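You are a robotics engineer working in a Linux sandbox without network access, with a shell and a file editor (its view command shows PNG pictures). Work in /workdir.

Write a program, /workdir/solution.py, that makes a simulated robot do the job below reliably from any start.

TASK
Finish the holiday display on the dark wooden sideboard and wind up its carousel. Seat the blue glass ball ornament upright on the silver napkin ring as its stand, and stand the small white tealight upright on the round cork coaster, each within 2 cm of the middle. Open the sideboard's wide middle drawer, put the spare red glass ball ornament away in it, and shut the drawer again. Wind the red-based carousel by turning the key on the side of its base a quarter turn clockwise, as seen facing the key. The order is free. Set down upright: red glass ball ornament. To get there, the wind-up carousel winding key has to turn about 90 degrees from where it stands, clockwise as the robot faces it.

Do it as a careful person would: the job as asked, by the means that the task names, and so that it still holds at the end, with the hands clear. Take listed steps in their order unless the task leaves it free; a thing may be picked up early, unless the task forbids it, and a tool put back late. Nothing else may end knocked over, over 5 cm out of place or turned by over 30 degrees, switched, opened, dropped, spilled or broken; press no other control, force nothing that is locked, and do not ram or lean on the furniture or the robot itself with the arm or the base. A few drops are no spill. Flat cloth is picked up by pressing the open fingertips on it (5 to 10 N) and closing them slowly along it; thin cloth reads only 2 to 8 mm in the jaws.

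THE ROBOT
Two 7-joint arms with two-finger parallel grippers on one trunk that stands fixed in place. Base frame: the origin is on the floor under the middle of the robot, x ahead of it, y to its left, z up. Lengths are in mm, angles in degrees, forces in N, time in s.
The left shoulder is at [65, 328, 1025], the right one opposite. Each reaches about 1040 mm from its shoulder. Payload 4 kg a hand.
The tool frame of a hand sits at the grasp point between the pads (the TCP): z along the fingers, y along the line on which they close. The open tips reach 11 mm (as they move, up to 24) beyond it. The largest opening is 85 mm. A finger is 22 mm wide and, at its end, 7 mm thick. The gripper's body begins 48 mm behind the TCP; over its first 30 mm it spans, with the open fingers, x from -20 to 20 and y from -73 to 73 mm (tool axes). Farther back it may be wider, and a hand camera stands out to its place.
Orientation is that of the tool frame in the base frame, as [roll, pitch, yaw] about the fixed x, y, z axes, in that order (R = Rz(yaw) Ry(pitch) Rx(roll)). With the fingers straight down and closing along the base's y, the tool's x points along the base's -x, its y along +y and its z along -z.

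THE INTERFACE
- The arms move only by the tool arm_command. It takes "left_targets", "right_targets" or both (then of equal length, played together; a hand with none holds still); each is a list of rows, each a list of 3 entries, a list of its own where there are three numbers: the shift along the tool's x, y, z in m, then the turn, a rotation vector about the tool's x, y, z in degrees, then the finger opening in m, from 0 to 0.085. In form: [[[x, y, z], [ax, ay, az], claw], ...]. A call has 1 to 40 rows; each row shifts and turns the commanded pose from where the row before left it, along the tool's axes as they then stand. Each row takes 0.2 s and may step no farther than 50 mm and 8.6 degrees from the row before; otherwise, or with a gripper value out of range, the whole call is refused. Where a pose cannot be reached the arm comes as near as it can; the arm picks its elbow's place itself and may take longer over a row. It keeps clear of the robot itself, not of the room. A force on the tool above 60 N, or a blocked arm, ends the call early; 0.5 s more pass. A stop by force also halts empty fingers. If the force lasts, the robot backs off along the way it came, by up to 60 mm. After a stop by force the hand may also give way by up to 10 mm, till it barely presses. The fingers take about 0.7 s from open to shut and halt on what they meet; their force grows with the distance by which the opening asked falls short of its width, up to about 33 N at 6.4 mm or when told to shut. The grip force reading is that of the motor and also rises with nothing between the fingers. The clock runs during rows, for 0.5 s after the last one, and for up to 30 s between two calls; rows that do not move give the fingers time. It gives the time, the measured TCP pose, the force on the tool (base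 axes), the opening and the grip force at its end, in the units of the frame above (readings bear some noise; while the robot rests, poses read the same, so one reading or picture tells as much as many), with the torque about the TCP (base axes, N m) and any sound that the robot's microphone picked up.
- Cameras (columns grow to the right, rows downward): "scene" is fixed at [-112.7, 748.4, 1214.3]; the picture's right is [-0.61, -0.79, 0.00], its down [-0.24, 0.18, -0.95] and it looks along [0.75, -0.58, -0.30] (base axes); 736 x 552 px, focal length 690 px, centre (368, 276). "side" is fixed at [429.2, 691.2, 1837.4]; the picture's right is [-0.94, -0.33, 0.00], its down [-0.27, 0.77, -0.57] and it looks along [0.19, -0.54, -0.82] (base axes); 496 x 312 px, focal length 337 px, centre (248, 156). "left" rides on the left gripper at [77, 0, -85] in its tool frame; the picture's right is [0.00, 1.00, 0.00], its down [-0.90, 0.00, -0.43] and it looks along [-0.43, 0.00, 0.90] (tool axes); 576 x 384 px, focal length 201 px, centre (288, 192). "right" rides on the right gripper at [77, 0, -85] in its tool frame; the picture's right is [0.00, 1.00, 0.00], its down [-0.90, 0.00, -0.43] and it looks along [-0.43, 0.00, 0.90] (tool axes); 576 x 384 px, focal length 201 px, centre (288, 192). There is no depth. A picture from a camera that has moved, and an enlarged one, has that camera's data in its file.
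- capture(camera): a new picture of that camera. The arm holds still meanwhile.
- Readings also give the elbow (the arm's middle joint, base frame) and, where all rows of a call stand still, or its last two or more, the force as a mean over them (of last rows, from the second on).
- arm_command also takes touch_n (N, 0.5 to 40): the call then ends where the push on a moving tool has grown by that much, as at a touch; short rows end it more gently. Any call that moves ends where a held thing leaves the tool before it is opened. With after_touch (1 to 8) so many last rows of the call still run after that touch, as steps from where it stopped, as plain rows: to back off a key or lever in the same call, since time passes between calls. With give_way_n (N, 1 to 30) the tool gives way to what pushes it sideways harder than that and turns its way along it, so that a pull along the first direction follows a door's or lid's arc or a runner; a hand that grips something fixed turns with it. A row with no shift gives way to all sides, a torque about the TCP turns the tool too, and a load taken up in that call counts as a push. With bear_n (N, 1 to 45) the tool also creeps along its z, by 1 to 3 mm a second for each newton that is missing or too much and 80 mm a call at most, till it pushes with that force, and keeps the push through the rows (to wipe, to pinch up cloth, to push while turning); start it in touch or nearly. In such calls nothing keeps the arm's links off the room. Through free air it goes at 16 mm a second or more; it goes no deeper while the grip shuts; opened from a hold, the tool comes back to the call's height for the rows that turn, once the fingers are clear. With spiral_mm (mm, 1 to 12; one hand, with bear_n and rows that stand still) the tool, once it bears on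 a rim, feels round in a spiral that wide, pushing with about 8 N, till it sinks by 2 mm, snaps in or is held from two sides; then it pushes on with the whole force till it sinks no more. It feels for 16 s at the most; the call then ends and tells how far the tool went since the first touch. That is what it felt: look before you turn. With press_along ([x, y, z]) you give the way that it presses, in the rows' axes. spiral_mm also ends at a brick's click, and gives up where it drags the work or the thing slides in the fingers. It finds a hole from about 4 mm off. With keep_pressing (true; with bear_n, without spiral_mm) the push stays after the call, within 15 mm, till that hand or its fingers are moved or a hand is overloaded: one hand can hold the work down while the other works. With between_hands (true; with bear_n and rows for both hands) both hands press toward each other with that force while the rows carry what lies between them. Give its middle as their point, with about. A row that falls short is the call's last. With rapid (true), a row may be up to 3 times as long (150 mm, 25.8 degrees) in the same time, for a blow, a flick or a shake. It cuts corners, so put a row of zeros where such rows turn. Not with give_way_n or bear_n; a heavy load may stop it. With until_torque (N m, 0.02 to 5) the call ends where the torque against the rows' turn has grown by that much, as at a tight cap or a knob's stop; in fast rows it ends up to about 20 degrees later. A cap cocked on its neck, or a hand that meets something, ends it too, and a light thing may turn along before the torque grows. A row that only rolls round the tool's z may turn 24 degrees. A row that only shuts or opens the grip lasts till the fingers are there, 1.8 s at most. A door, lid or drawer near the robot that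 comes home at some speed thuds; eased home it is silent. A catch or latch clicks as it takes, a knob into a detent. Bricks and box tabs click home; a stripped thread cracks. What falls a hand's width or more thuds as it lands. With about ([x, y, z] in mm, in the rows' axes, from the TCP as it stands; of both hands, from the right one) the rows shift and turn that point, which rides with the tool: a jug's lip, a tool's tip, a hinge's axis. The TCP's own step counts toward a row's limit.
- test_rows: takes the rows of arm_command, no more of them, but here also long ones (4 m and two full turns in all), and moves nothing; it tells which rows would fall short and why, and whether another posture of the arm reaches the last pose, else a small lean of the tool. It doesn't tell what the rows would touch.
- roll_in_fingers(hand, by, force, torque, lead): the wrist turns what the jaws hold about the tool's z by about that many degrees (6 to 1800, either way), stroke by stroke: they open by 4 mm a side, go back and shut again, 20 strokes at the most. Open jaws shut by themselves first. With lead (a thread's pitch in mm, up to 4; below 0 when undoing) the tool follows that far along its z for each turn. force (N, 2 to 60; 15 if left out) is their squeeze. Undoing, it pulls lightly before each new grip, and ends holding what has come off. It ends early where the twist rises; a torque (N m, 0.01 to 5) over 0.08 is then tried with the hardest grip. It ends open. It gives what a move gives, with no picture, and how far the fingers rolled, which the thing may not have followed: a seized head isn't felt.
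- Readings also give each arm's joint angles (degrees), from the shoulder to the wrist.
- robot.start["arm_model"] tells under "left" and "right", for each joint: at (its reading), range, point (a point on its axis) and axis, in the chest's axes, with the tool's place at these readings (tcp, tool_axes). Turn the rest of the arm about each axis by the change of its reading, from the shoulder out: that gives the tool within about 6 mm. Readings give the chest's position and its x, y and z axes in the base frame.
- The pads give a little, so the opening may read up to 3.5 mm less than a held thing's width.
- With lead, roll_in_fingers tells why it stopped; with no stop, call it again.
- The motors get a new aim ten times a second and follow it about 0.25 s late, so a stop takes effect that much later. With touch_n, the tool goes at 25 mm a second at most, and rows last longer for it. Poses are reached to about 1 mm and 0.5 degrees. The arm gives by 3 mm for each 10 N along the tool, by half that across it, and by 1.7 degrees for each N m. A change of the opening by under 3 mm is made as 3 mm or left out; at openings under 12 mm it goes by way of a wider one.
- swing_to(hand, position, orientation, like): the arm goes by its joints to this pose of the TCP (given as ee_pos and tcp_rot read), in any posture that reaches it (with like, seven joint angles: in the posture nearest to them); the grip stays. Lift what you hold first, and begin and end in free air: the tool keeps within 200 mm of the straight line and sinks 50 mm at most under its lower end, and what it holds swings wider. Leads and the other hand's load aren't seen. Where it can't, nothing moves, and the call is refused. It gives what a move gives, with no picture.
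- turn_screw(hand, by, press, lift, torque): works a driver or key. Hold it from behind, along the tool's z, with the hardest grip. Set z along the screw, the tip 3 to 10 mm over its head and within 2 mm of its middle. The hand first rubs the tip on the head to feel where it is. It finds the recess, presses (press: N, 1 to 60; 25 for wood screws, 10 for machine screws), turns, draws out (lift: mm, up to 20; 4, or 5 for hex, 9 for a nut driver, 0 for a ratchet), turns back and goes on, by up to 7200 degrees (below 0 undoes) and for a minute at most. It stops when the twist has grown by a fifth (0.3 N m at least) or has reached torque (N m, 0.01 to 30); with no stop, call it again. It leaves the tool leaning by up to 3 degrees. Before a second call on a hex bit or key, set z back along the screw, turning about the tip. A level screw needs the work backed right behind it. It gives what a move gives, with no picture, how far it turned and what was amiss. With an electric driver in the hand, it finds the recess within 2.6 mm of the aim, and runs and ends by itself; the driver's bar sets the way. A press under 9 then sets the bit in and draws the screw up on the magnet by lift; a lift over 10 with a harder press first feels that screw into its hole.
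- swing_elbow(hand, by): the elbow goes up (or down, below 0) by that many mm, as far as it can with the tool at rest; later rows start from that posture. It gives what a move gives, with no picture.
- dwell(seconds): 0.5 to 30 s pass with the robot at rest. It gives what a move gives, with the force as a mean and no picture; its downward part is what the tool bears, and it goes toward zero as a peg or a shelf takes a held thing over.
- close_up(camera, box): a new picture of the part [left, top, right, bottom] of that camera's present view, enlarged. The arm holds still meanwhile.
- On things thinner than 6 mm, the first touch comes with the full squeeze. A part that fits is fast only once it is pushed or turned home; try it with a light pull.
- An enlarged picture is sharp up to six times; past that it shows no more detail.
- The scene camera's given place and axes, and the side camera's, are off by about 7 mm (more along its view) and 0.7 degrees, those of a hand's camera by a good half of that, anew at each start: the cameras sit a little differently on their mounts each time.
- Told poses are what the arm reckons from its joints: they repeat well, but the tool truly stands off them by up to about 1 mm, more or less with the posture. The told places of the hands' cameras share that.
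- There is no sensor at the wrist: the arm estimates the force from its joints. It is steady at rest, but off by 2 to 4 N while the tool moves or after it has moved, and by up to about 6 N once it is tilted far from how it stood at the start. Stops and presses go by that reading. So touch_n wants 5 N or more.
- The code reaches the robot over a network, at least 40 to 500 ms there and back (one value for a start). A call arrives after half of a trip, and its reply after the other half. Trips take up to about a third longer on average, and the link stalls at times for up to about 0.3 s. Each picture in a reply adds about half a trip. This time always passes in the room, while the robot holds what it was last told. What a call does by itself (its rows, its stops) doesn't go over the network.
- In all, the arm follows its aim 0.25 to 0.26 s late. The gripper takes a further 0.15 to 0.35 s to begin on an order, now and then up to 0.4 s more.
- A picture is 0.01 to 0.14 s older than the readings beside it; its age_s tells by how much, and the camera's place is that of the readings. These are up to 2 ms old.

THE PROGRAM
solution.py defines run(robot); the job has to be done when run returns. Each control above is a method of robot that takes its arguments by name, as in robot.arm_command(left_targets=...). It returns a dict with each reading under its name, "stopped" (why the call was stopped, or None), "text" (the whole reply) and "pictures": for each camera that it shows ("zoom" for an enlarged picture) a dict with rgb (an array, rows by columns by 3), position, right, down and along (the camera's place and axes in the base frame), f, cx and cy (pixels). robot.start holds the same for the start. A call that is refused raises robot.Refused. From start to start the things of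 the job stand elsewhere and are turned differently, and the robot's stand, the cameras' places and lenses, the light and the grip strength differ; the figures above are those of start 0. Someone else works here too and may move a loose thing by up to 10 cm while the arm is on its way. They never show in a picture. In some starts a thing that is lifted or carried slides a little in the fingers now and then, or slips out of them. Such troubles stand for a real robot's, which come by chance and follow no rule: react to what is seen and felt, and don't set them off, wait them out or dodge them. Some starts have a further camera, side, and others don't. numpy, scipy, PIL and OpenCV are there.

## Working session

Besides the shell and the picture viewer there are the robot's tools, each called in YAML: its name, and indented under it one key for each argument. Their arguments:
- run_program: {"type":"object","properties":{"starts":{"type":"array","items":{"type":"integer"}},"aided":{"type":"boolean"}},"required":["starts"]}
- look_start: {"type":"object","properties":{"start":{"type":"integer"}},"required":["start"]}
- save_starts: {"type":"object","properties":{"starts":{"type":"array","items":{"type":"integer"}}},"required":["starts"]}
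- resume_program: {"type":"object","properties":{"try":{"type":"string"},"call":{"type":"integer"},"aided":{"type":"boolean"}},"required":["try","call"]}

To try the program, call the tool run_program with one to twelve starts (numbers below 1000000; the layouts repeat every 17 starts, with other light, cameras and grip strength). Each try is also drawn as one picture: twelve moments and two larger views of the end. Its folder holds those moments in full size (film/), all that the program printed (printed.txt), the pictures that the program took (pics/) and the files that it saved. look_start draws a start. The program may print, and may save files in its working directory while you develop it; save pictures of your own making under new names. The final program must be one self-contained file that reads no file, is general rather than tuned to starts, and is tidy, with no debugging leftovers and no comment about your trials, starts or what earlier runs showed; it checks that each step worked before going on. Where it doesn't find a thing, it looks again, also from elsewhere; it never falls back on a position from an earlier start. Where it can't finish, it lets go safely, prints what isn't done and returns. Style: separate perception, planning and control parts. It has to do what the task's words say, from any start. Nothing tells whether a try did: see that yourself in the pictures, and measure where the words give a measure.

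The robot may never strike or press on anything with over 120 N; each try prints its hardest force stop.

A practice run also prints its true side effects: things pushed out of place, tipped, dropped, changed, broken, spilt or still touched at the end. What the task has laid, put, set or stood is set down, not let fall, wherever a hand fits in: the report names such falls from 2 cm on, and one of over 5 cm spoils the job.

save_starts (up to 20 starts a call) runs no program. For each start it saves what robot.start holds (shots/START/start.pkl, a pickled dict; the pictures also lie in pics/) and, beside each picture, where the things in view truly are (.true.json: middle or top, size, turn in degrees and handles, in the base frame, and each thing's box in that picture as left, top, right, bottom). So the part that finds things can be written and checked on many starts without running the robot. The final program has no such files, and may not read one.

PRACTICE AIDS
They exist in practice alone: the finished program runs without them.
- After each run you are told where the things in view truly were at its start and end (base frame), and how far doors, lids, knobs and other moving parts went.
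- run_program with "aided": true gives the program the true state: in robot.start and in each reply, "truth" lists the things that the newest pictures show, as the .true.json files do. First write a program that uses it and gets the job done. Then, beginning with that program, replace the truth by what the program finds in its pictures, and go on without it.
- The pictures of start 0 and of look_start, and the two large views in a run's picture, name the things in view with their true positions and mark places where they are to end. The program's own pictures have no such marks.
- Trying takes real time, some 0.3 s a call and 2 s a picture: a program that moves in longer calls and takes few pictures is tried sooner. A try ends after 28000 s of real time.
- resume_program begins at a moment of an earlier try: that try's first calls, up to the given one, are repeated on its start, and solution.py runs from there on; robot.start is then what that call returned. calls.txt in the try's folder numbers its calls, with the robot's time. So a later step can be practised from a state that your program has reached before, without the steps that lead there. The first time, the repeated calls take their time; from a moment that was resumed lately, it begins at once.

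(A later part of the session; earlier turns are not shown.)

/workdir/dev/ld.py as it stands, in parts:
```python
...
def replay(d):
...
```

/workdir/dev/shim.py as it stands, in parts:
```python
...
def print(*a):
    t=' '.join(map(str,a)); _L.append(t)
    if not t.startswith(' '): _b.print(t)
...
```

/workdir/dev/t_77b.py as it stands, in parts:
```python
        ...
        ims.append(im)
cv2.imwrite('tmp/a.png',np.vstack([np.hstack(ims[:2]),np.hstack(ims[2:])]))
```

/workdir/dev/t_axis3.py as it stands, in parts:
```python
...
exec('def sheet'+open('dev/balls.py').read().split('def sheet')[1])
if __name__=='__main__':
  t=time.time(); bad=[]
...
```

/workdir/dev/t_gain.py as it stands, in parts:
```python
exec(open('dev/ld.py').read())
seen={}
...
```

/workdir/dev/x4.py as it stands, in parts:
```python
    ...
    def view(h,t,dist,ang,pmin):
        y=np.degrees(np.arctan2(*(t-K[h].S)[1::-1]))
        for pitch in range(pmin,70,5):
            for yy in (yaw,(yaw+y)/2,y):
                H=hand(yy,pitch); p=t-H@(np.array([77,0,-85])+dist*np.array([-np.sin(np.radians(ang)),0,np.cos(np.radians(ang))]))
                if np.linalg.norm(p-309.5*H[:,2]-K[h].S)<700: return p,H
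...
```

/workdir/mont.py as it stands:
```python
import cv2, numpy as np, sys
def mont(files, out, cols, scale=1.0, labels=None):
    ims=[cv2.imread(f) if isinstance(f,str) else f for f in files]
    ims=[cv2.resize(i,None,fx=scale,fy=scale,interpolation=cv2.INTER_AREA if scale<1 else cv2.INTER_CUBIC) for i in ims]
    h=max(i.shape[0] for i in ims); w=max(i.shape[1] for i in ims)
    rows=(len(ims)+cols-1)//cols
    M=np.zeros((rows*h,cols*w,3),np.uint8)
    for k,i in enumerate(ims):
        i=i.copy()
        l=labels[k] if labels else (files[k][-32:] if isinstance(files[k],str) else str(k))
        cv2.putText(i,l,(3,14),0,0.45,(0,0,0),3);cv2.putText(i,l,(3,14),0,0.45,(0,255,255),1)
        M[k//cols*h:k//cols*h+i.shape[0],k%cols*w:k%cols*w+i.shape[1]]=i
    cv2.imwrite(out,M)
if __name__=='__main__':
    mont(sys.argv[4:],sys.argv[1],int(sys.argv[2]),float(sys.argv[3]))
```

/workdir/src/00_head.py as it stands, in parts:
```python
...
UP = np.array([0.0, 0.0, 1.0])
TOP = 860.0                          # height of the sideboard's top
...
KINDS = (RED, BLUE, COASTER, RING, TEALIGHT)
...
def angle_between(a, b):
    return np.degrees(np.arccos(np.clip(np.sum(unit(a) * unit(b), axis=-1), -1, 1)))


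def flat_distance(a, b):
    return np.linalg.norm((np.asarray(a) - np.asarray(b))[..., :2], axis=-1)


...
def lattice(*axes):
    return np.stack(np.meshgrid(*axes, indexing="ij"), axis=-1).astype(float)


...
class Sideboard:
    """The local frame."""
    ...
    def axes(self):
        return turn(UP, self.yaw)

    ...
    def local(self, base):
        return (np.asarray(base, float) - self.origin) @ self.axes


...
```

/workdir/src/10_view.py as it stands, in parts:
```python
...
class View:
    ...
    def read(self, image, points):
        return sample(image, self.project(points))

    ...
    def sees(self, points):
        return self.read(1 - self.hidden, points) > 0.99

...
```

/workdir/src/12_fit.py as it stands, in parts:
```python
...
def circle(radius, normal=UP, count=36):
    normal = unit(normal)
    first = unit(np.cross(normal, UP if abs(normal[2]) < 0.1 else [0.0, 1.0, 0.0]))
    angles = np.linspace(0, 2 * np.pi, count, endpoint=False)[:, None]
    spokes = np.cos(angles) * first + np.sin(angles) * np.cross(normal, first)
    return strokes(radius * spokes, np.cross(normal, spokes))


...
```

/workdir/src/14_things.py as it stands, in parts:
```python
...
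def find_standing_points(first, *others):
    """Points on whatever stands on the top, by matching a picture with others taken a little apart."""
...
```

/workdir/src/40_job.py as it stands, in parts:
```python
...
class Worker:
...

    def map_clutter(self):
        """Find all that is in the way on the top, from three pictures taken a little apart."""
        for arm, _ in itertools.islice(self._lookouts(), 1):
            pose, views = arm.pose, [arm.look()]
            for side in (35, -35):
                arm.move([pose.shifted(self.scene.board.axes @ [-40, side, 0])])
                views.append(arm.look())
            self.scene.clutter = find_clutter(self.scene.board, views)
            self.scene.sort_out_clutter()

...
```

run_program:
  starts: [77412,52301,0,1,2,3,4,5,6,7,8,10]
  aided: true

```text
start 77412: the program ran to its end; ended at 39 s after 22 calls; force stops 0; side effects: none; picture: runs/020_start77412/film.png
truly, at the start (base frame, mm): lowboy middle drawer middle [902.0, 275.0, 749.0], slid to 0.0 (shut 0.0, open 320.0); blue glass ornament middle [979.0, 231.0, 892.0], turned 79.0 degrees; sterling napkin ring middle [844.0, -8.0, 874.0], turned -26.0 degrees; tealight middle [963.0, 72.0, 868.0], turned -147.0 degrees; coaster middle [796.0, 123.0, 863.0], turned 71.0 degrees; red glass ornament middle [900.0, 248.0, 892.0], turned 179.0 degrees; wind-up carousel winding key middle [768.0, -233.0, 892.0], turned to 0.1 degrees (shut 0.0, open 360.0)
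truly, at the end (base frame, mm): lowboy middle drawer middle [902.0, 275.0, 749.0], slid to 0.0 (shut 0.0, open 320.0); blue glass ornament middle [979.0, 231.0, 892.0], turned 79.0 degrees; sterling napkin ring middle [844.0, -8.0, 874.0], turned -26.0 degrees; tealight middle [963.0, 72.0, 868.0], turned -147.0 degrees; coaster middle [796.0, 123.0, 863.0], turned 71.0 degrees; red glass ornament middle [900.0, 248.0, 892.0], turned 179.0 degrees; wind-up carousel winding key middle [768.0, -233.0, 892.0], turned to 0.1 degrees (shut 0.0, open 360.0); village fir tree middle [855.0, 435.0, 905.0], turned 180.0 degrees; village fir tree middle [866.0, 534.0, 895.0], turned 180.0 degrees; village fir tree middle [960.0, 480.0, 915.0], turned 180.0 degrees
truly, parts that move: lowboy middle drawer slides from 0 (shut) to 320 (open) mm: 0 at the start, 0 to 0 on the way, 0 at the end; wind-up carousel winding key turns from 0 (shut) to 360 (open) degrees: 0.1 at the start, 0.1 to 0.1 on the way, 0.1 at the end; wind-up carousel platform turns from 0 (shut) to 360 (open) degrees: -0 at the start, -0 to -0 on the way, -0 at the end

start 52301: the program ran to its end; ended at 45 s after 21 calls; force stops 0; side effects: none; picture: runs/020_start52301/film.png
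truly, at the start (base frame, mm): lowboy middle drawer middle [867.0, -337.0, 749.0], slid to 0.0 (shut 0.0, open 320.0); blue glass ornament middle [692.0, -515.0, 892.0], turned -174.0 degrees; sterling napkin ring middle [607.0, -474.0, 874.0], turned -69.0 degrees; tealight middle [870.0, -255.0, 868.0], turned -160.0 degrees; coaster middle [651.0, -382.0, 863.0], turned 135.0 degrees; red glass ornament middle [822.0, -313.0, 892.0], turned 153.0 degrees; wind-up carousel winding key middle [414.0, -602.0, 892.0], turned to 0.1 degrees (shut 0.0, open 360.0); wind-up carousel platform middle [495.0, -665.0, 997.0], turned to -0.0 degrees (shut 0.0, open 360.0); wind-up carousel middle [495.0, -665.0, 887.0], turned -135.0 degrees
truly, at the end (base frame, mm): lowboy middle drawer middle [867.0, -337.0, 749.0], slid to 0.0 (shut 0.0, open 320.0); blue glass ornament middle [692.0, -515.0, 892.0], turned -174.0 degrees; sterling napkin ring middle [607.0, -474.0, 874.0], turned -69.0 degrees; tealight middle [870.0, -255.0, 868.0], turned -160.0 degrees; coaster middle [651.0, -382.0, 863.0], turned 135.0 degrees; red glass ornament middle [822.0, -313.0, 892.0], turned 153.0 degrees; wind-up carousel winding key middle [414.0, -602.0, 892.0], turned to 0.1 degrees (shut 0.0, open 360.0); village fir tree middle [904.0, -177.0, 905.0], turned 135.0 degrees; village fir tree middle [983.0, -115.0, 895.0], turned 135.0 degrees; village fir tree middle [1011.0, -219.0, 915.0], turned 135.0 degrees; village fir tree middle [1054.0, -33.0, 915.0], turned 135.0 degrees; village fir tree middle [1082.0, -149.0, 895.0], turned 135.0 degrees
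truly, parts that move: lowboy middle drawer slides from 0 (shut) to 320 (open) mm: 0 at the start, 0 to 0 on the way, 0 at the end; wind-up carousel winding key turns from 0 (shut) to 360 (open) degrees: 0.1 at the start, 0.1 to 0.1 on the way, 0.1 at the end; wind-up carousel platform turns from 0 (shut) to 360 (open) degrees: -0 at the start, -0 to -0 on the way, -0 at the end

start 0: the program ran to its end; ended at 34 s after 21 calls; force stops 0; side effects: none; picture: runs/020_start0/film.png
truly, at the start (base frame, mm): lowboy middle drawer middle [852.0, 375.0, 749.0], slid to 0.0 (shut 0.0, open 320.0); blue glass ornament middle [841.0, 90.0, 892.0], turned 180.0 degrees; sterling napkin ring middle [765.0, 81.0, 874.0], turned 177.0 degrees; tealight middle [771.0, 328.0, 868.0], turned 111.0 degrees; coaster middle [731.0, 190.0, 863.0], turned 180.0 degrees; red glass ornament middle [845.0, 207.0, 892.0], turned 175.0 degrees; wind-up carousel winding key middle [718.0, -133.0, 892.0], turned to 0.1 degrees (shut 0.0, open 360.0)
truly, at the end (base frame, mm): lowboy middle drawer middle [852.0, 375.0, 749.0], slid to 0.0 (shut 0.0, open 320.0); blue glass ornament middle [841.0, 90.0, 892.0], turned 180.0 degrees; sterling napkin ring middle [765.0, 81.0, 874.0], turned 177.0 degrees; tealight middle [771.0, 328.0, 868.0], turned 111.0 degrees; coaster middle [731.0, 190.0, 863.0], turned 180.0 degrees; red glass ornament middle [845.0, 207.0, 892.0], turned 175.0 degrees; wind-up carousel winding key middle [718.0, -133.0, 892.0], turned to 0.1 degrees (shut 0.0, open 360.0); village fir tree middle [766.0, 514.0, 905.0], turned 180.0 degrees; village fir tree middle [777.0, 614.0, 895.0], turned 180.0 degrees; village fir tree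 middle [871.0, 560.0, 915.0], turned 180.0 degrees; village fir tree middle [871.0, 660.0, 895.0], turned 180.0 degrees; village inn middle [989.0, 376.0, 927.0], turned -86.0 degrees
truly, parts that move: lowboy middle drawer slides from 0 (shut) to 320 (open) mm: 0 at the start, 0 to 0 on the way, 0 at the end; wind-up carousel winding key turns from 0 (shut) to 360 (open) degrees: 0.1 at the start, 0.1 to 0.1 on the way, 0.1 at the end; wind-up carousel platform turns from 0 (shut) to 360 (open) degrees: -0 at the start, -0 to -0 on the way, -0 at the end

start 1: the program ran to its end; ended at 35 s after 21 calls; force stops 0; side effects: none; picture: runs/020_start1/film.png
truly, at the start (base frame, mm): lowboy middle drawer middle [852.0, 275.0, 749.0], slid to 0.0 (shut 0.0, open 320.0); blue glass ornament middle [863.0, 6.0, 892.0], turned -136.0 degrees; sterling napkin ring middle [759.0, -35.0, 874.0], turned -7.0 degrees; tealight middle [842.0, 329.0, 868.0], turned -25.0 degrees; coaster middle [742.0, 110.0, 863.0], turned -162.0 degrees; red glass ornament middle [874.0, 218.0, 892.0], turned -19.0 degrees; wind-up carousel winding key middle [718.0, -233.0, 892.0], turned to 0.1 degrees (shut 0.0, open 360.0)
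truly, at the end (base frame, mm): lowboy middle drawer middle [852.0, 275.0, 749.0], slid to 0.0 (shut 0.0, open 320.0); blue glass ornament middle [863.0, 6.0, 892.0], turned -136.0 degrees; sterling napkin ring middle [759.0, -35.0, 874.0], turned -7.0 degrees; tealight middle [842.0, 329.0, 868.0], turned -25.0 degrees; coaster middle [742.0, 110.0, 863.0], turned -162.0 degrees; red glass ornament middle [874.0, 218.0, 892.0], turned -19.0 degrees; wind-up carousel winding key middle [718.0, -233.0, 892.0], turned to 0.1 degrees (shut 0.0, open 360.0); village fir tree middle [778.0, 414.0, 905.0], turned 180.0 degrees; village fir tree middle [789.0, 514.0, 895.0], turned 180.0 degrees; village fir tree middle [883.0, 460.0, 915.0], turned 180.0 degrees
truly, parts that move: lowboy middle drawer slides from 0 (shut) to 320 (open) mm: 0 at the start, 0 to 0 on the way, 0 at the end; wind-up carousel winding key turns from 0 (shut) to 360 (open) degrees: 0.1 at the start, 0.1 to 0.1 on the way, 0.1 at the end; wind-up carousel platform turns from 0 (shut) to 360 (open) degrees: -0 at the start, -0 to -0 on the way, -0 at the end

start 2: the program ran to its end; ended at 45 s after 21 calls; force stops 0; side effects: none; picture: runs/020_start2/film.png
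truly, at the start (base frame, mm): lowboy middle drawer middle [902.0, 275.0, 749.0], slid to 0.0 (shut 0.0, open 320.0); blue glass ornament middle [965.0, -18.0, 892.0], turned -168.0 degrees; sterling napkin ring middle [820.0, -87.0, 874.0], turned 180.0 degrees; tealight middle [878.0, 255.0, 868.0], turned -21.0 degrees; coaster middle [804.0, 52.0, 863.0], turned 139.0 degrees; red glass ornament middle [945.0, 113.0, 892.0], turned -65.0 degrees; wind-up carousel winding key middle [768.0, -233.0, 892.0], turned to 0.1 degrees (shut 0.0, open 360.0)
truly, at the end (base frame, mm): lowboy middle drawer middle [902.0, 275.0, 749.0], slid to 0.0 (shut 0.0, open 320.0); blue glass ornament middle [965.0, -18.0, 892.0], turned -168.0 degrees; sterling napkin ring middle [820.0, -87.0, 874.0], turned 180.0 degrees; tealight middle [878.0, 255.0, 868.0], turned -21.0 degrees; coaster middle [804.0, 52.0, 863.0], turned 139.0 degrees; red glass ornament middle [945.0, 113.0, 892.0], turned -65.0 degrees; wind-up carousel winding key middle [768.0, -233.0, 892.0], turned to 0.1 degrees (shut 0.0, open 360.0); village fir tree middle [855.0, 377.0, 905.0], turned 180.0 degrees; village fir tree middle [866.0, 477.0, 895.0], turned 180.0 degrees; village fir tree middle [960.0, 423.0, 915.0], turned 180.0 degrees; village fir tree middle [858.0, 585.0, 915.0], turned 180.0 degrees; village fir tree middle [960.0, 523.0, 895.0], turned 180.0 degrees
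truly, parts that move: lowboy middle drawer slides from 0 (shut) to 320 (open) mm: 0 at the start, 0 to 0 on the way, 0 at the end; wind-up carousel winding key turns from 0 (shut) to 360 (open) degrees: 0.1 at the start, 0.1 to 0.1 on the way, 0.1 at the end; wind-up carousel platform turns from 0 (shut) to 360 (open) degrees: -0 at the start, -0 to -0 on the way, -0 at the end

start 3: the program ran to its end; ended at 45 s after 21 calls; force stops 0; side effects: none; picture: runs/020_start3/film.png
truly, at the start (base frame, mm): lowboy middle drawer middle [852.0, 375.0, 749.0], slid to 0.0 (shut 0.0, open 320.0); blue glass ornament middle [895.0, 71.0, 892.0], turned -59.0 degrees; sterling napkin ring middle [780.0, 48.0, 874.0], turned 17.0 degrees; tealight middle [760.0, 465.0, 868.0], turned -6.0 degrees; coaster middle [795.0, 202.0, 863.0], turned 168.0 degrees; red glass ornament middle [875.0, 328.0, 892.0], turned 29.0 degrees; wind-up carousel winding key middle [718.0, -133.0, 892.0], turned to 0.1 degrees (shut 0.0, open 360.0)
truly, at the end (base frame, mm): lowboy middle drawer middle [852.0, 375.0, 749.0], slid to 0.0 (shut 0.0, open 320.0); blue glass ornament middle [895.0, 71.0, 892.0], turned -59.0 degrees; sterling napkin ring middle [780.0, 48.0, 874.0], turned 17.0 degrees; tealight middle [760.0, 465.0, 868.0], turned -6.0 degrees; coaster middle [795.0, 202.0, 863.0], turned 168.0 degrees; red glass ornament middle [875.0, 328.0, 892.0], turned 29.0 degrees; wind-up carousel winding key middle [718.0, -133.0, 892.0], turned to 0.1 degrees (shut 0.0, open 360.0); village fir tree middle [836.0, 514.0, 905.0], turned 180.0 degrees; village fir tree middle [847.0, 614.0, 895.0], turned 180.0 degrees; village fir tree middle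 [942.0, 560.0, 915.0], turned 180.0 degrees
truly, parts that move: lowboy middle drawer slides from 0 (shut) to 320 (open) mm: 0 at the start, 0 to 0 on the way, 0 at the end; wind-up carousel winding key turns from 0 (shut) to 360 (open) degrees: 0.1 at the start, 0.1 to 0.1 on the way, 0.1 at the end; wind-up carousel platform turns from 0 (shut) to 360 (open) degrees: -0 at the start, -0 to -0 on the way, -0 at the end

start 4: the program ran to its end; ended at 44 s after 23 calls; force stops 0; side effects: none; picture: runs/020_start4/film.png
truly, at the start (base frame, mm): lowboy middle drawer middle [802.0, 275.0, 749.0], slid to 0.0 (shut 0.0, open 320.0); blue glass ornament middle [779.0, -72.0, 892.0], turned 167.0 degrees; sterling napkin ring middle [690.0, -81.0, 874.0], turned 178.0 degrees; tealight middle [782.0, 176.0, 868.0], turned 158.0 degrees; coaster middle [720.0, 52.0, 863.0], turned 180.0 degrees; red glass ornament middle [869.0, 34.0, 892.0], turned -66.0 degrees; wind-up carousel winding key middle [668.0, -233.0, 892.0], turned to 0.1 degrees (shut 0.0, open 360.0); wind-up carousel platform middle [770.0, -220.0, 997.0], turned to -0.0 degrees (shut 0.0, open 360.0); wind-up carousel middle [770.0, -220.0, 887.0], turned -90.0 degrees
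truly, at the end (base frame, mm): lowboy middle drawer middle [802.0, 275.0, 749.0], slid to 0.0 (shut 0.0, open 320.0); blue glass ornament middle [779.0, -72.0, 892.0], turned 167.0 degrees; sterling napkin ring middle [690.0, -81.0, 874.0], turned 178.0 degrees; tealight middle [782.0, 176.0, 868.0], turned 158.0 degrees; coaster middle [720.0, 52.0, 863.0], turned 180.0 degrees; red glass ornament middle [869.0, 34.0, 892.0], turned -66.0 degrees; wind-up carousel winding key middle [668.0, -233.0, 892.0], turned to 0.1 degrees (shut 0.0, open 360.0); village fir tree middle [755.0, 377.0, 905.0], turned 180.0 degrees; village fir tree middle [766.0, 476.0, 895.0], turned 180.0 degrees; village fir tree middle [860.0, 422.0, 915.0], turned 180.0 degrees; village fir tree middle [758.0, 584.0, 915.0], turned 180.0 degrees; village fir tree middle [860.0, 522.0, 895.0], turned 180.0 degrees
truly, parts that move: lowboy middle drawer slides from 0 (shut) to 320 (open) mm: 0 at the start, 0 to 0 on the way, 0 at the end; wind-up carousel winding key turns from 0 (shut) to 360 (open) degrees: 0.1 at the start, 0.1 to 0.1 on the way, 0.1 at the end; wind-up carousel platform turns from 0 (shut) to 360 (open) degrees: -0 at the start, -0 to -0 on the way, -0 at the end

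start 5: the program ran to its end; ended at 43 s after 21 calls; force stops 0; side effects: none; picture: runs/020_start5/film.png
truly, at the start (base frame, mm): lowboy middle drawer middle [852.0, 275.0, 749.0], slid to 0.0 (shut 0.0, open 320.0); blue glass ornament middle [919.0, 55.0, 892.0], turned 33.0 degrees; sterling napkin ring middle [762.0, -9.0, 874.0], turned 103.0 degrees; tealight middle [751.0, 420.0, 868.0], turned -107.0 degrees; coaster middle [771.0, 104.0, 863.0], turned -45.0 degrees; red glass ornament middle [856.0, 329.0, 892.0], turned 88.0 degrees; wind-up carousel winding key middle [718.0, -233.0, 892.0], turned to 0.1 degrees (shut 0.0, open 360.0)
truly, at the end (base frame, mm): lowboy middle drawer middle [852.0, 275.0, 749.0], slid to 0.0 (shut 0.0, open 320.0); blue glass ornament middle [919.0, 55.0, 892.0], turned 33.0 degrees; sterling napkin ring middle [762.0, -9.0, 874.0], turned 103.0 degrees; tealight middle [751.0, 420.0, 868.0], turned -107.0 degrees; coaster middle [771.0, 104.0, 863.0], turned -45.0 degrees; red glass ornament middle [856.0, 329.0, 892.0], turned 88.0 degrees; wind-up carousel winding key middle [718.0, -233.0, 892.0], turned to 0.1 degrees (shut 0.0, open 360.0); village fir tree middle [833.0, 414.0, 905.0], turned 180.0 degrees; village fir tree middle [844.0, 514.0, 895.0], turned 180.0 degrees
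truly, parts that move: lowboy middle drawer slides from 0 (shut) to 320 (open) mm: 0 at the start, 0 to 0 on the way, 0 at the end; wind-up carousel winding key turns from 0 (shut) to 360 (open) degrees: 0.1 at the start, 0.1 to 0.1 on the way, 0.1 at the end; wind-up carousel platform turns from 0 (shut) to 360 (open) degrees: -0 at the start, -0 to -0 on the way, -0 at the end

start 6: the program ran to its end; ended at 47 s after 23 calls; force stops 0; side effects: none; picture: runs/020_start6/film.png
truly, at the start (base frame, mm): lowboy middle drawer middle [802.0, 325.0, 749.0], slid to 0.0 (shut 0.0, open 320.0); blue glass ornament middle [845.0, 70.0, 892.0], turned 65.0 degrees; sterling napkin ring middle [732.0, 0.0, 874.0], turned -180.0 degrees; tealight middle [741.0, 219.0, 868.0], turned 59.0 degrees; coaster middle [687.0, 113.0, 863.0], turned -90.0 degrees; red glass ornament middle [847.0, 305.0, 892.0], turned -9.0 degrees; wind-up carousel winding key middle [668.0, -183.0, 892.0], turned to 0.1 degrees (shut 0.0, open 360.0)
truly, at the end (base frame, mm): lowboy middle drawer middle [802.0, 325.0, 749.0], slid to 0.0 (shut 0.0, open 320.0); blue glass ornament middle [845.0, 70.0, 892.0], turned 65.0 degrees; sterling napkin ring middle [732.0, 0.0, 874.0], turned -180.0 degrees; tealight middle [741.0, 219.0, 868.0], turned 59.0 degrees; coaster middle [687.0, 113.0, 863.0], turned -90.0 degrees; red glass ornament middle [847.0, 305.0, 892.0], turned -9.0 degrees; wind-up carousel winding key middle [668.0, -183.0, 892.0], turned to 0.1 degrees (shut 0.0, open 360.0); village fir tree middle [755.0, 440.0, 905.0], turned 180.0 degrees; village fir tree middle [766.0, 539.0, 895.0], turned 180.0 degrees; village fir tree middle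 [860.0, 485.0, 915.0], turned 180.0 degrees
truly, parts that move: lowboy middle drawer slides from 0 (shut) to 320 (open) mm: 0 at the start, 0 to 0 on the way, 0 at the end; wind-up carousel winding key turns from 0 (shut) to 360 (open) degrees: 0.1 at the start, 0.1 to 0.1 on the way, 0.1 at the end; wind-up carousel platform turns from 0 (shut) to 360 (open) degrees: -0 at the start, -0 to -0 on the way, -0 at the end

start 7: the program ran to its end; ended at 46 s after 21 calls; force stops 0; side effects: none; picture: runs/020_start7/film.png
truly, at the start (base frame, mm): lowboy middle drawer middle [902.0, 275.0, 749.0], slid to 0.0 (shut 0.0, open 320.0); blue glass ornament middle [885.0, -30.0, 892.0], turned -142.0 degrees; sterling napkin ring middle [802.0, -66.0, 874.0], turned -15.0 degrees; tealight middle [887.0, 142.0, 868.0], turned 91.0 degrees; coaster middle [795.0, 90.0, 863.0], turned 180.0 degrees; red glass ornament middle [844.0, 327.0, 892.0], turned -122.0 degrees; wind-up carousel winding key middle [768.0, -233.0, 892.0], turned to 0.1 degrees (shut 0.0, open 360.0)
truly, at the end (base frame, mm): lowboy middle drawer middle [902.0, 275.0, 749.0], slid to 0.0 (shut 0.0, open 320.0); blue glass ornament middle [885.0, -30.0, 892.0], turned -142.0 degrees; sterling napkin ring middle [802.0, -66.0, 874.0], turned -15.0 degrees; tealight middle [887.0, 142.0, 868.0], turned 91.0 degrees; coaster middle [795.0, 90.0, 863.0], turned 180.0 degrees; red glass ornament middle [844.0, 327.0, 892.0], turned -122.0 degrees; wind-up carousel winding key middle [768.0, -233.0, 892.0], turned to 0.1 degrees (shut 0.0, open 360.0); village fir tree middle [830.0, 414.0, 905.0], turned 180.0 degrees; village fir tree middle [841.0, 514.0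, 895.0], turned 180.0 degrees; village fir tree middle [935.0, 460.0, 915.0], turned 180.0 degrees; village fir tree middle [833.0, 622.0, 915.0], turned 180.0 degrees; village fir tree middle [935.0, 560.0, 895.0], turned 180.0 degrees
truly, parts that move: lowboy middle drawer slides from 0 (shut) to 320 (open) mm: 0 at the start, 0 to 0 on the way, 0 at the end; wind-up carousel winding key turns from 0 (shut) to 360 (open) degrees: 0.1 at the start, 0.1 to 0.1 on the way, 0.1 at the end; wind-up carousel platform turns from 0 (shut) to 360 (open) degrees: -0 at the start, -0 to -0 on the way, -0 at the end

start 8: the program ran to its end; ended at 42 s after 23 calls; force stops 0; side effects: none; picture: runs/020_start8/film.png
truly, at the start (base frame, mm): lowboy middle drawer middle [802.0, 325.0, 749.0], slid to 0.0 (shut 0.0, open 320.0); blue glass ornament middle [695.0, 43.0, 892.0], turned 8.0 degrees; sterling napkin ring middle [767.0, 4.0, 874.0], turned -81.0 degrees; tealight middle [902.0, 341.0, 868.0], turned 41.0 degrees; coaster middle [720.0, 160.0, 863.0], turned -154.0 degrees; red glass ornament middle [764.0, 292.0, 892.0], turned -76.0 degrees; wind-up carousel winding key middle [668.0, -183.0, 892.0], turned to 0.1 degrees (shut 0.0, open 360.0); wind-up carousel platform middle [770.0, -170.0, 997.0], turned to -0.0 degrees (shut 0.0, open 360.0); village fir tree middle [776.0, 464.0, 905.0], turned 180.0 degrees; wind-up carousel middle [770.0, -170.0, 887.0], turned -90.0 degrees
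truly, at the end (base frame, mm): lowboy middle drawer middle [802.0, 325.0, 749.0], slid to 0.0 (shut 0.0, open 320.0); blue glass ornament middle [695.0, 43.0, 892.0], turned 8.0 degrees; sterling napkin ring middle [767.0, 4.0, 874.0], turned -81.0 degrees; tealight middle [902.0, 341.0, 868.0], turned 41.0 degrees; coaster middle [720.0, 160.0, 863.0], turned -154.0 degrees; red glass ornament middle [764.0, 292.0, 892.0], turned -76.0 degrees; wind-up carousel winding key middle [668.0, -183.0, 892.0], turned to 0.1 degrees (shut 0.0, open 360.0); village fir tree middle [776.0, 464.0, 905.0], turned 180.0 degrees; village fir tree middle [787.0, 564.0, 895.0], turned 180.0 degrees
truly, parts that move: lowboy middle drawer slides from 0 (shut) to 320 (open) mm: 0 at the start, 0 to 0 on the way, 0 at the end; wind-up carousel winding key turns from 0 (shut) to 360 (open) degrees: 0.1 at the start, 0.1 to 0.1 on the way, 0.1 at the end; wind-up carousel platform turns from 0 (shut) to 360 (open) degrees: -0 at the start, -0 to -0 on the way, -0 at the end

start 10: the program ran to its end; ended at 39 s after 21 calls; force stops 0; side effects: none; picture: runs/020_start10/film.png
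truly, at the start (base frame, mm): lowboy middle drawer middle [852.0, 375.0, 749.0], slid to 0.0 (shut 0.0, open 320.0); blue glass ornament middle [906.0, 123.0, 892.0], turned 123.0 degrees; sterling napkin ring middle [776.0, 66.0, 874.0], turned -173.0 degrees; tealight middle [805.0, 354.0, 868.0], turned -1.0 degrees; coaster middle [757.0, 210.0, 863.0], turned -74.0 degrees; red glass ornament middle [735.0, 377.0, 892.0], turned 178.0 degrees; wind-up carousel winding key middle [718.0, -133.0, 892.0], turned to 0.1 degrees (shut 0.0, open 360.0); wind-up carousel platform middle [820.0, -120.0, 997.0], turned to -0.0 degrees (shut 0.0, open 360.0); wind-up carousel middle [820.0, -120.0, 887.0], turned -90.0 degrees
truly, at the end (base frame, mm): lowboy middle drawer middle [852.0, 375.0, 749.0], slid to 0.0 (shut 0.0, open 320.0); blue glass ornament middle [906.0, 123.0, 892.0], turned 123.0 degrees; sterling napkin ring middle [776.0, 66.0, 874.0], turned -173.0 degrees; tealight middle [805.0, 354.0, 868.0], turned -1.0 degrees; coaster middle [757.0, 210.0, 863.0], turned -74.0 degrees; red glass ornament middle [735.0, 377.0, 892.0], turned 178.0 degrees; wind-up carousel winding key middle [718.0, -133.0, 892.0], turned to 0.1 degrees (shut 0.0, open 360.0); village fir tree middle [805.0, 493.0, 905.0], turned -180.0 degrees; village fir tree middle [816.0, 593.0, 895.0], turned -180.0 degrees; village fir tree middle [910.0, 539.0, 915.0], turned -180.0 degrees; village fir tree middle [808.0, 701.0, 915.0], turned -180.0 degrees
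truly, parts that move: lowboy middle drawer slides from 0 (shut) to 320 (open) mm: 0 at the start, 0 to 0 on the way, 0 at the end; wind-up carousel winding key turns from 0 (shut) to 360 (open) degrees: 0.1 at the start, 0.1 to 0.1 on the way, 0.1 at the end; wind-up carousel platform turns from 0 (shut) to 360 (open) degrees: -0 at the start, -0 to -0 on the way, -0 at the end
```

```bash
cd /workdir && for d in runs/020_*; do echo $d $(grep -h "board\|clutter\|gains" $d/log.txt) $(grep PLAN $d/log.txt | cut -c17-28); done
cat > dev/t_tri.py <<'E'
exec(open('dev/ld.py').read())
ims=[]
for d in sorted(glob.glob('runs/020_*')):
    S=replay(d); V=[e['view'] for e in S['views'] if 'map_clutter' in e['by']]; ref=S['plans'][0]; b=Sideboard(*ref['board'])
    im=np.zeros((400,760,3),np.uint8)
    P=lambda l:(int(330-l[1]*1.0),int(399-l[0]))
    pts=b.local(find_standing_points(*V))
    for l in pts[np.argsort(pts[:,2])]:
        c=cv2.applyColorMap(np.uint8([[np.clip((l[2]-TOP)*1.6,0,255)]]),cv2.COLORMAP_JET)[0,0].tolist(); cv2.circle(im,P(l),1,c,-1)
    K={k.name:k for k in KINDS}
    for k,p in ref['places'].items(): cv2.circle(im,P(b.local(p)),int(K[k].radius+14),(255,255,255),1)
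    cv2.putText(im,d[14:],(5,390),0,.8,(0,255,255),2); cv2.rectangle(im,(0,0),(759,399),(90,90,90))
    ims.append(cv2.resize(im,None,fx=.67,fy=.67,interpolation=cv2.INTER_AREA))
cv2.imwrite('tmp/a.png',np.vstack([np.hstack(ims[i:i+3]) for i in range(0,12,3)]))
E
python3 dev/t_tri.py
```

```text
runs/020_start0 board [688. 360. 0.] -1.0 s2.38 clutter 3692 gains [array([ 96. , 100. , 103.4]), array([ 98.4, 100. , 100.6])] [('l', 0.9), [('l', 1.0), [('l', 0.9),
runs/020_start1 board [680. 272. 0.] 0.0 s2.35 clutter 3281 gains [array([ 97.5, 100. , 102.1]), array([ 98.7, 100. , 104.8])] [('l', 1.1), [('l', 3.1), [('l', 1.1),
runs/020_start10 board [680. 352. 0.] 0.0 s1.98 clutter 3005 gains [array([101.9, 100. , 98.7]), array([ 98.6, 100. , 100.3])] [('l', 1.2), [('l', 11.4) [('l', 1.4),
runs/020_start2 board [744. 272. 0.] 0.0 s2.20 clutter 3029 gains [array([100.2, 100. , 100.4]), array([105.2, 100. , 97.9])] [('l', 5.6), [('l', 1.0), [('l', 2.7),
runs/020_start3 board [688. 376. 0.] 0.0 s2.37 clutter 2350 gains [array([ 95.8, 100. , 102.6]), array([101.5, 100. , 97.7])] [('l', 1.5), [('l', 1.3), [('l', 1.1),
runs/020_start4 board [640. 288. 0.] 0.0 s1.71 clutter 3673 gains [array([ 94.9, 100. , 103.5]), array([100.7, 100. , 100.9])] [('r', 1.1), [('r', 1.3), [('r', 3.8),
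runs/020_start5 board [680. 256. 0.] 0.0 s2.00 clutter 2531 gains [array([ 98.6, 100. , 102.4]), array([ 99.2, 100. , 100.9])] [('l', 2.1), [('l', 1.4), [('l', 6.7),
runs/020_start52301 board [ 752. -208. 0.] -45.0 s1.92 clutter 3466 gains [array([100.1, 100. , 100.3]), array([117.4, 100. , 93.3])] [('r', 0.5), [] [('r', 2.4),
runs/020_start6 board [624. 304. 0.] 0.0 s2.32 clutter 2960 gains [array([100.1, 100. , 99. ]), array([101.8, 100. , 99.4])] [('r', 1.6), [('r', 1.4), [('l', 3.3),
runs/020_start7 board [736. 288. 0.] 0.0 s2.53 clutter 4060 gains [array([104.8, 100. , 97.9]), array([101.3, 100. , 98.3])] [('r', 4.0), [('l', 0.9), [('l', 6.2),
runs/020_start77412 board [736. 256. 0.] 0.0 s1.92 clutter 2693 gains [array([101.3, 100. , 97.8]), array([102.6, 100. , 98.1])] [] [('l', 3.6), [('l', 1.4),
runs/020_start8 board [632. 296. 0.] 0.0 s2.16 clutter 2729 gains [array([101.3, 100. , 99.9]), array([102.1, 100. , 98.7])] [('r', 0.5), [('l', 5.0), [('l', 4.0),
```

View /workdir/tmp/a.png

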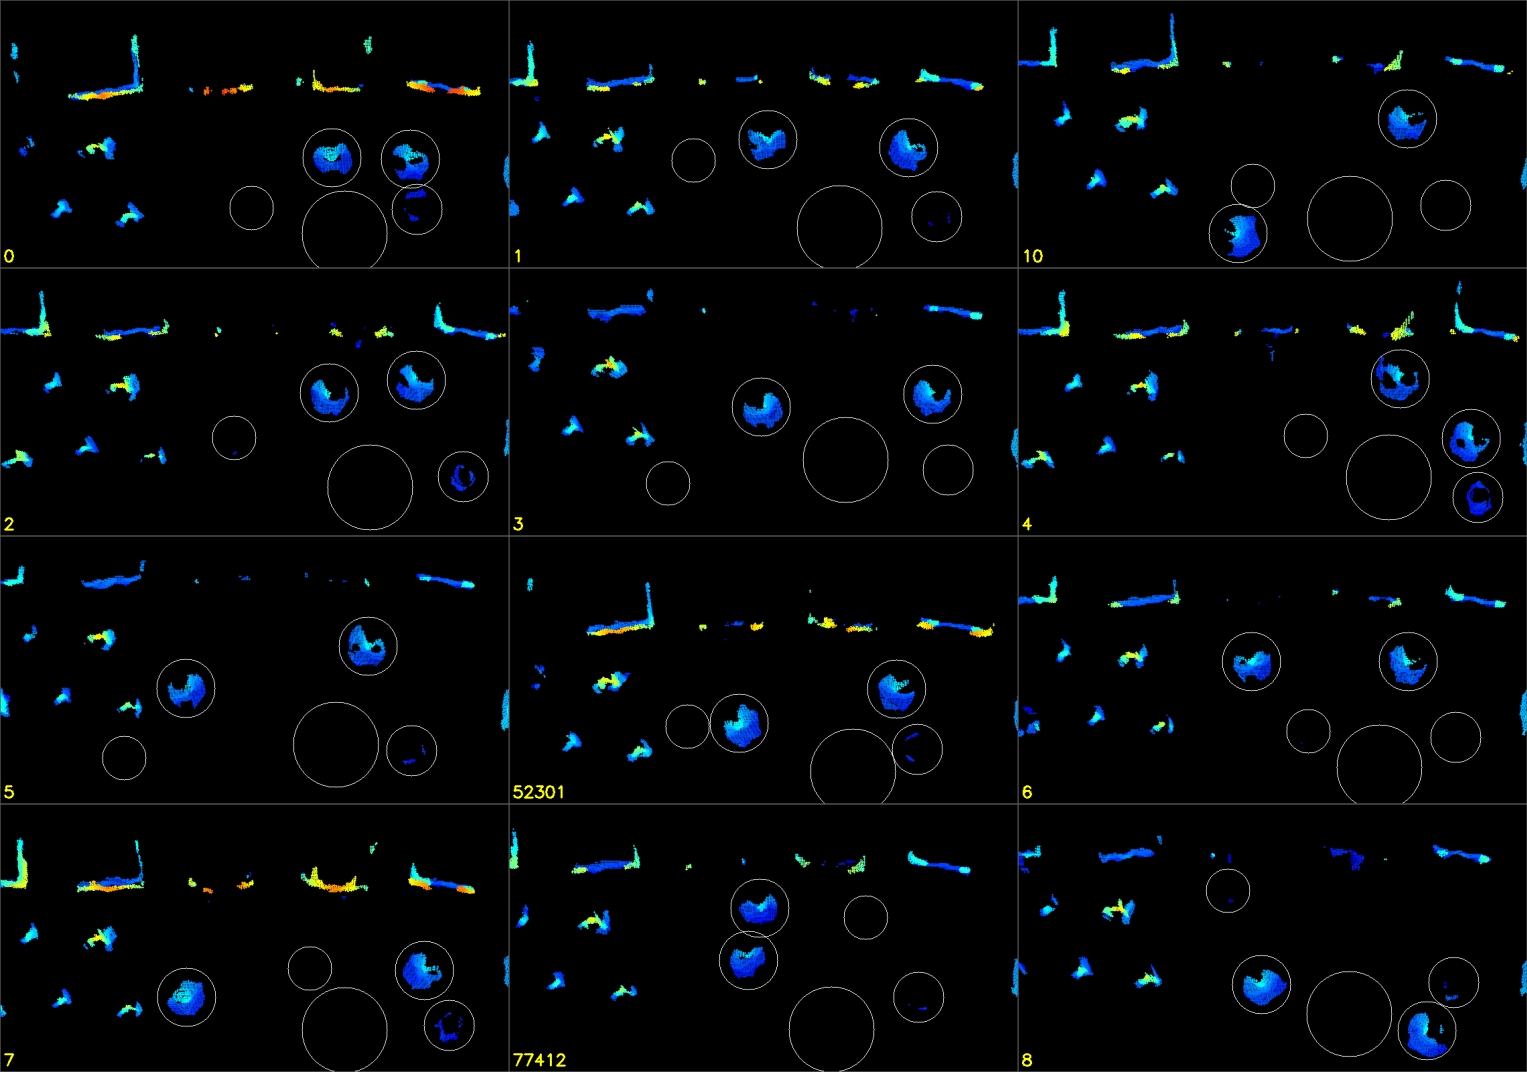

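```bash
cd /workdir && cat > dev/t_tri2.py <<'E'
exec(open('dev/ld.py').read())
def volume(first,others,reg,blur,win=7):
    box=lambda im:cv2.blur(im,(win,win))
    rows, columns = first.rgb.shape[:2]
    pixels = lattice(np.arange(rows) + 0.5, np.arange(columns) + 0.5)[..., ::-1]
    rays = first.rays(pixels); drop = (rays / np.minimum(rays[..., 2:], -0.05)).astype(np.float32)
    one, *shades = (cv2.GaussianBlur(np.log(v.rgb.mean(axis=2, dtype=np.float32) + 25), (0, 0), blur) for v in (first, *others))
    variance = box(one * one) - box(one) ** 2
    def alike(seen):
        both = box(one * seen) - box(one) * box(seen)
        return box(2 * both / (variance + box(seen * seen) - box(seen) ** 2 + reg))
    levels = np.arange(TOP - 12, TOP + 200, 4.0)
    likeness = np.mean([[alike(view.read(shade, first.position + drop * (z - first.position[2]))) for z in levels] for view, shade in zip(others, shades)], axis=0)
    best, height = likeness.max(axis=0), levels[likeness.argmax(axis=0)]
    rival = np.where(np.abs(levels[:, None, None] - height) > 20, likeness, -1).max(axis=0)
    ground=likeness[:7].max(axis=0)
    points = first.position + drop * (height - first.position[2])[..., None]
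    return best,height,rival,ground,points,np.all([view.sees(points) for view in (first, *others)], axis=0)
K={k.name:k for k in KINDS}
R=[]
for d in sorted(glob.glob('runs/020_*')):
    S=replay(d); V=[e['view'] for e in S['views'] if 'map_clutter' in e['by']]; ref=S['plans'][0]; b=Sideboard(*ref['board'])
    R.append((d,V,ref,b))
if __name__=='__main__':
 for reg,blur in((2e-4,.7),(5e-5,.7),(5e-5,1.0),(1e-5,1.0)):
  vols=[volume(V[0],V[1:],reg,blur) for d,V,ref,b in R]
  for th,ra,gr,er in((.8,.5,1,5),(.7,.6,1,5),(.7,.7,.4,5),(.7,.8,.4,5),(.6,.8,.5,5),(.7,.8,.3,5),(.7,1,.3,5),(.7,.8,.3,3)):
    cov=[];bad=[]
    for (d,V,ref,b),(best,height,rival,ground,points,vis) in zip(R,vols):
        sure=(best>th)&(1-best<ra*(1-rival))&(1-best<gr*(1-ground))&(height>TOP+18)&vis
        l=b.local(points[ndimage.binary_erosion(sure,np.ones((er,er)))])
        front=np.median(l[(l[:,0]>240)&(l[:,1]>130)&(l[:,1]<210)][:,0])
        h=l[(np.abs(l[:,0]-front)<25)&(l[:,1]<80)&(l[:,1]>-230)&(l[:,2]>TOP+40)]
        cov.append(len(np.unique(h[:,1]//16)))
        f=l[(l[:,0]>10)&(l[:,0]<front-22)&(l[:,1]<65)&(l[:,1]>-400)]
        for k,p in ref['places'].items(): f=f[flat_distance(f,b.local(p))>K[k].radius+14]
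        bad.append(len(f))
    print(reg,blur,th,ra,gr,er,'cov',cov,sum(cov),'bad',bad)
E
python3 dev/t_tri2.py
```

```text
0.0002 0.7 0.8 0.5 1 5 cov [12, 8, 6, 5, 2, 7, 2, 11, 5, 12, 7, 2] 79 bad [0, 0, 0, 0, 0, 9, 0, 0, 0, 1, 0, 0]
0.0002 0.7 0.7 0.6 1 5 cov [15, 10, 9, 9, 0, 8, 3, 12, 6, 14, 8, 4] 98 bad [0, 0, 0, 0, 0, 70, 0, 0, 0, 5, 0, 0]
0.0002 0.7 0.7 0.7 0.4 5 cov [13, 10, 9, 10, 0, 9, 3, 12, 6, 14, 8, 0] 94 bad [0, 0, 0, 0, 0, 0, 0, 0, 0, 0, 0, 0]
0.0002 0.7 0.7 0.8 0.4 5 cov [13, 10, 9, 10, 0, 9, 3, 12, 6, 14, 8, 0] 94 bad [0, 0, 0, 0, 0, 0, 0, 0, 0, 0, 0, 0]
0.0002 0.7 0.6 0.8 0.5 5 cov [15, 12, 11, 10, 0, 12, 3, 14, 6, 14, 9, 0] 106 bad [0, 0, 0, 0, 0, 11, 0, 0, 0, 0, 0, 0]
0.0002 0.7 0.7 0.8 0.3 5 cov [12, 8, 7, 9, 0, 8, 3, 11, 5, 14, 7, 0] 84 bad [0, 0, 0, 0, 0, 0, 0, 0, 0, 0, 0, 0]
0.0002 0.7 0.7 1 0.3 5 cov [12, 8, 7, 9, 0, 8, 3, 11, 5, 14, 7, 0] 84 bad [0, 0, 0, 0, 0, 0, 0, 0, 0, 0, 0, 0]
0.0002 0.7 0.7 0.8 0.3 3 cov [15, 11, 9, 10, 0, 11, 3, 13, 6, 14, 9, 0] 101 bad [0, 0, 0, 0, 0, 0, 0, 0, 0, 0, 0, 0]
5e-05 0.7 0.8 0.5 1 5 cov [13, 8, 8, 7, 0, 8, 2, 11, 6, 12, 7, 2] 84 bad [0, 0, 0, 0, 0, 9, 0, 0, 0, 1, 0, 1]
5e-05 0.7 0.7 0.6 1 5 cov [15, 12, 10, 9, 0, 11, 3, 12, 6, 14, 8, 4] 104 bad [0, 0, 0, 0, 0, 75, 0, 0, 0, 6, 0, 0]
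5e-05 0.7 0.7 0.7 0.4 5 cov [13, 12, 9, 10, 0, 10, 3, 13, 6, 14, 8, 0] 98 bad [0, 0, 0, 0, 0, 0, 0, 0, 0, 0, 0, 0]
5e-05 0.7 0.7 0.8 0.4 5 cov [13, 12, 9, 10, 0, 11, 3, 13, 6, 14, 8, 0] 99 bad [0, 0, 0, 0, 0, 0, 0, 0, 0, 0, 0, 0]
5e-05 0.7 0.6 0.8 0.5 5 cov [15, 15, 11, 11, 0, 12, 3, 15, 9, 14, 11, 0] 116 bad [0, 1, 0, 0, 0, 13, 0, 0, 0, 0, 0, 0]
5e-05 0.7 0.7 0.8 0.3 5 cov [12, 10, 8, 10, 0, 8, 3, 12, 5, 14, 8, 0] 90 bad [0, 0, 0, 0, 0, 0, 0, 0, 0, 0, 0, 0]
5e-05 0.7 0.7 1 0.3 5 cov [12, 10, 8, 10, 0, 8, 3, 12, 5, 14, 8, 0] 90 bad [0, 0, 0, 0, 0, 0, 0, 0, 0, 0, 0, 0]
5e-05 0.7 0.7 0.8 0.3 3 cov [15, 13, 11, 11, 0, 12, 3, 14, 6, 14, 9, 0] 108 bad [0, 0, 0, 0, 0, 0, 0, 0, 0, 0, 0, 0]
5e-05 1.0 0.8 0.5 1 5 cov [14, 9, 9, 7, 0, 8, 4, 12, 6, 13, 8, 2] 92 bad [0, 0, 0, 0, 0, 28, 0, 0, 1, 1, 0, 0]
5e-05 1.0 0.7 0.6 1 5 cov [15, 13, 12, 10, 0, 11, 3, 12, 7, 14, 9, 4] 110 bad [0, 0, 0, 0, 0, 88, 0, 0, 5, 4, 6, 0]
5e-05 1.0 0.7 0.7 0.4 5 cov [15, 13, 10, 10, 0, 11, 3, 13, 6, 14, 9, 5] 109 bad [0, 0, 0, 0, 0, 12, 0, 0, 0, 0, 0, 0]
5e-05 1.0 0.7 0.8 0.4 5 cov [15, 13, 10, 10, 0, 12, 3, 13, 7, 14, 9, 5] 111 bad [0, 0, 0, 0, 0, 12, 0, 0, 0, 0, 0, 0]
5e-05 1.0 0.6 0.8 0.5 5 cov [15, 15, 12, 12, 0, 12, 3, 15, 9, 14, 11, 0] 118 bad [0, 0, 0, 0, 0, 29, 0, 0, 0, 0, 0, 0]
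5e-05 1.0 0.7 0.8 0.3 5 cov [14, 10, 9, 10, 0, 10, 3, 13, 6, 14, 8, 0] 97 bad [0, 0, 0, 0, 0, 0, 0, 0, 0, 0, 0, 0]
5e-05 1.0 0.7 1 0.3 5 cov [14, 10, 9, 10, 0, 11, 3, 13, 6, 14, 8, 0] 98 bad [0, 0, 0, 0, 0, 0, 0, 0, 0, 0, 0, 0]
5e-05 1.0 0.7 0.8 0.3 3 cov [15, 14, 11, 11, 0, 12, 3, 14, 8, 14, 9, 0] 111 bad [0, 0, 0, 0, 0, 6, 0, 0, 0, 0, 0, 0]
1e-05 1.0 0.8 0.5 1 5 cov [14, 11, 9, 7, 0, 8, 4, 12, 6, 13, 8, 2] 94 bad [0, 0, 0, 0, 0, 34, 0, 0, 1, 1, 0, 0]
1e-05 1.0 0.7 0.6 1 5 cov [15, 14, 12, 11, 0, 11, 3, 13, 7, 14, 9, 5] 114 bad [0, 1, 0, 0, 0, 89, 0, 0, 5, 4, 6, 0]
1e-05 1.0 0.7 0.7 0.4 5 cov [15, 15, 10, 11, 0, 11, 3, 13, 7, 14, 9, 5] 113 bad [0, 0, 0, 0, 0, 12, 0, 0, 0, 0, 0, 0]
1e-05 1.0 0.7 0.8 0.4 5 cov [15, 15, 10, 11, 0, 12, 3, 13, 7, 14, 10, 5] 115 bad [0, 0, 0, 0, 0, 12, 0, 0, 0, 0, 0, 0]
1e-05 1.0 0.6 0.8 0.5 5 cov [15, 15, 13, 13, 0, 12, 3, 15, 10, 14, 11, 6] 127 bad [0, 7, 0, 0, 0, 30, 0, 0, 0, 0, 0, 0]
1e-05 1.0 0.7 0.8 0.3 5 cov [14, 12, 9, 10, 0, 10, 3, 13, 7, 14, 8, 0] 100 bad [0, 0, 0, 0, 0, 0, 0, 0, 0, 0, 0, 0]
1e-05 1.0 0.7 1 0.3 5 cov [14, 12, 9, 10, 0, 11, 3, 13, 7, 14, 8, 0] 101 bad [0, 0, 0, 0, 0, 0, 0, 0, 0, 0, 0, 0]
1e-05 1.0 0.7 0.8 0.3 3 cov [15, 16, 12, 11, 0, 12, 3, 14, 10, 14, 11, 0] 118 bad [0, 1, 0, 0, 0, 7, 0, 0, 0, 1, 0, 0]
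```

```bash
cd /workdir && python3 - <<'E'
exec(open('dev/t_tri2.py').read().split("if __name__")[0])
ims=[np.hstack([v.rgb[:260,:,::-1] for v in V]) for d,V,ref,b in R if d.split('start')[1] in('0','3','5','8')]
cv2.imwrite('tmp/a.png',np.vstack(ims))
for d,V,ref,b in R: print(d,b.local(V[0].position),angle_between(V[0].axes[:,2],-UP).round())
E
```

```text
runs/020_start0 [ -12.7 -193.8 1225.6] 11.0
runs/020_start1 [ -26.   -86.6 1217.9] 10.0
runs/020_start10 [ -19.6 -185.5 1223.2] 11.0
runs/020_start2 [  -9.   -86.4 1222.5] 10.0
runs/020_start3 [ -18.2 -183.7 1222.8] 10.0
runs/020_start4 [ -13.1  -92.  1228.3] 10.0
runs/020_start5 [ -26.   -86.3 1224.2] 11.0
runs/020_start52301 [ -26.8 -182.5 1219.4] 10.0
runs/020_start6 [ -28.9 -133.  1223.4] 10.0
runs/020_start7 [ -14.5  -84.5 1228.1] 10.0
runs/020_start77412 [ -15.8  -79.  1219.6] 10.0
runs/020_start8 [ -22.1 -134.2 1220.1] 10.0
```

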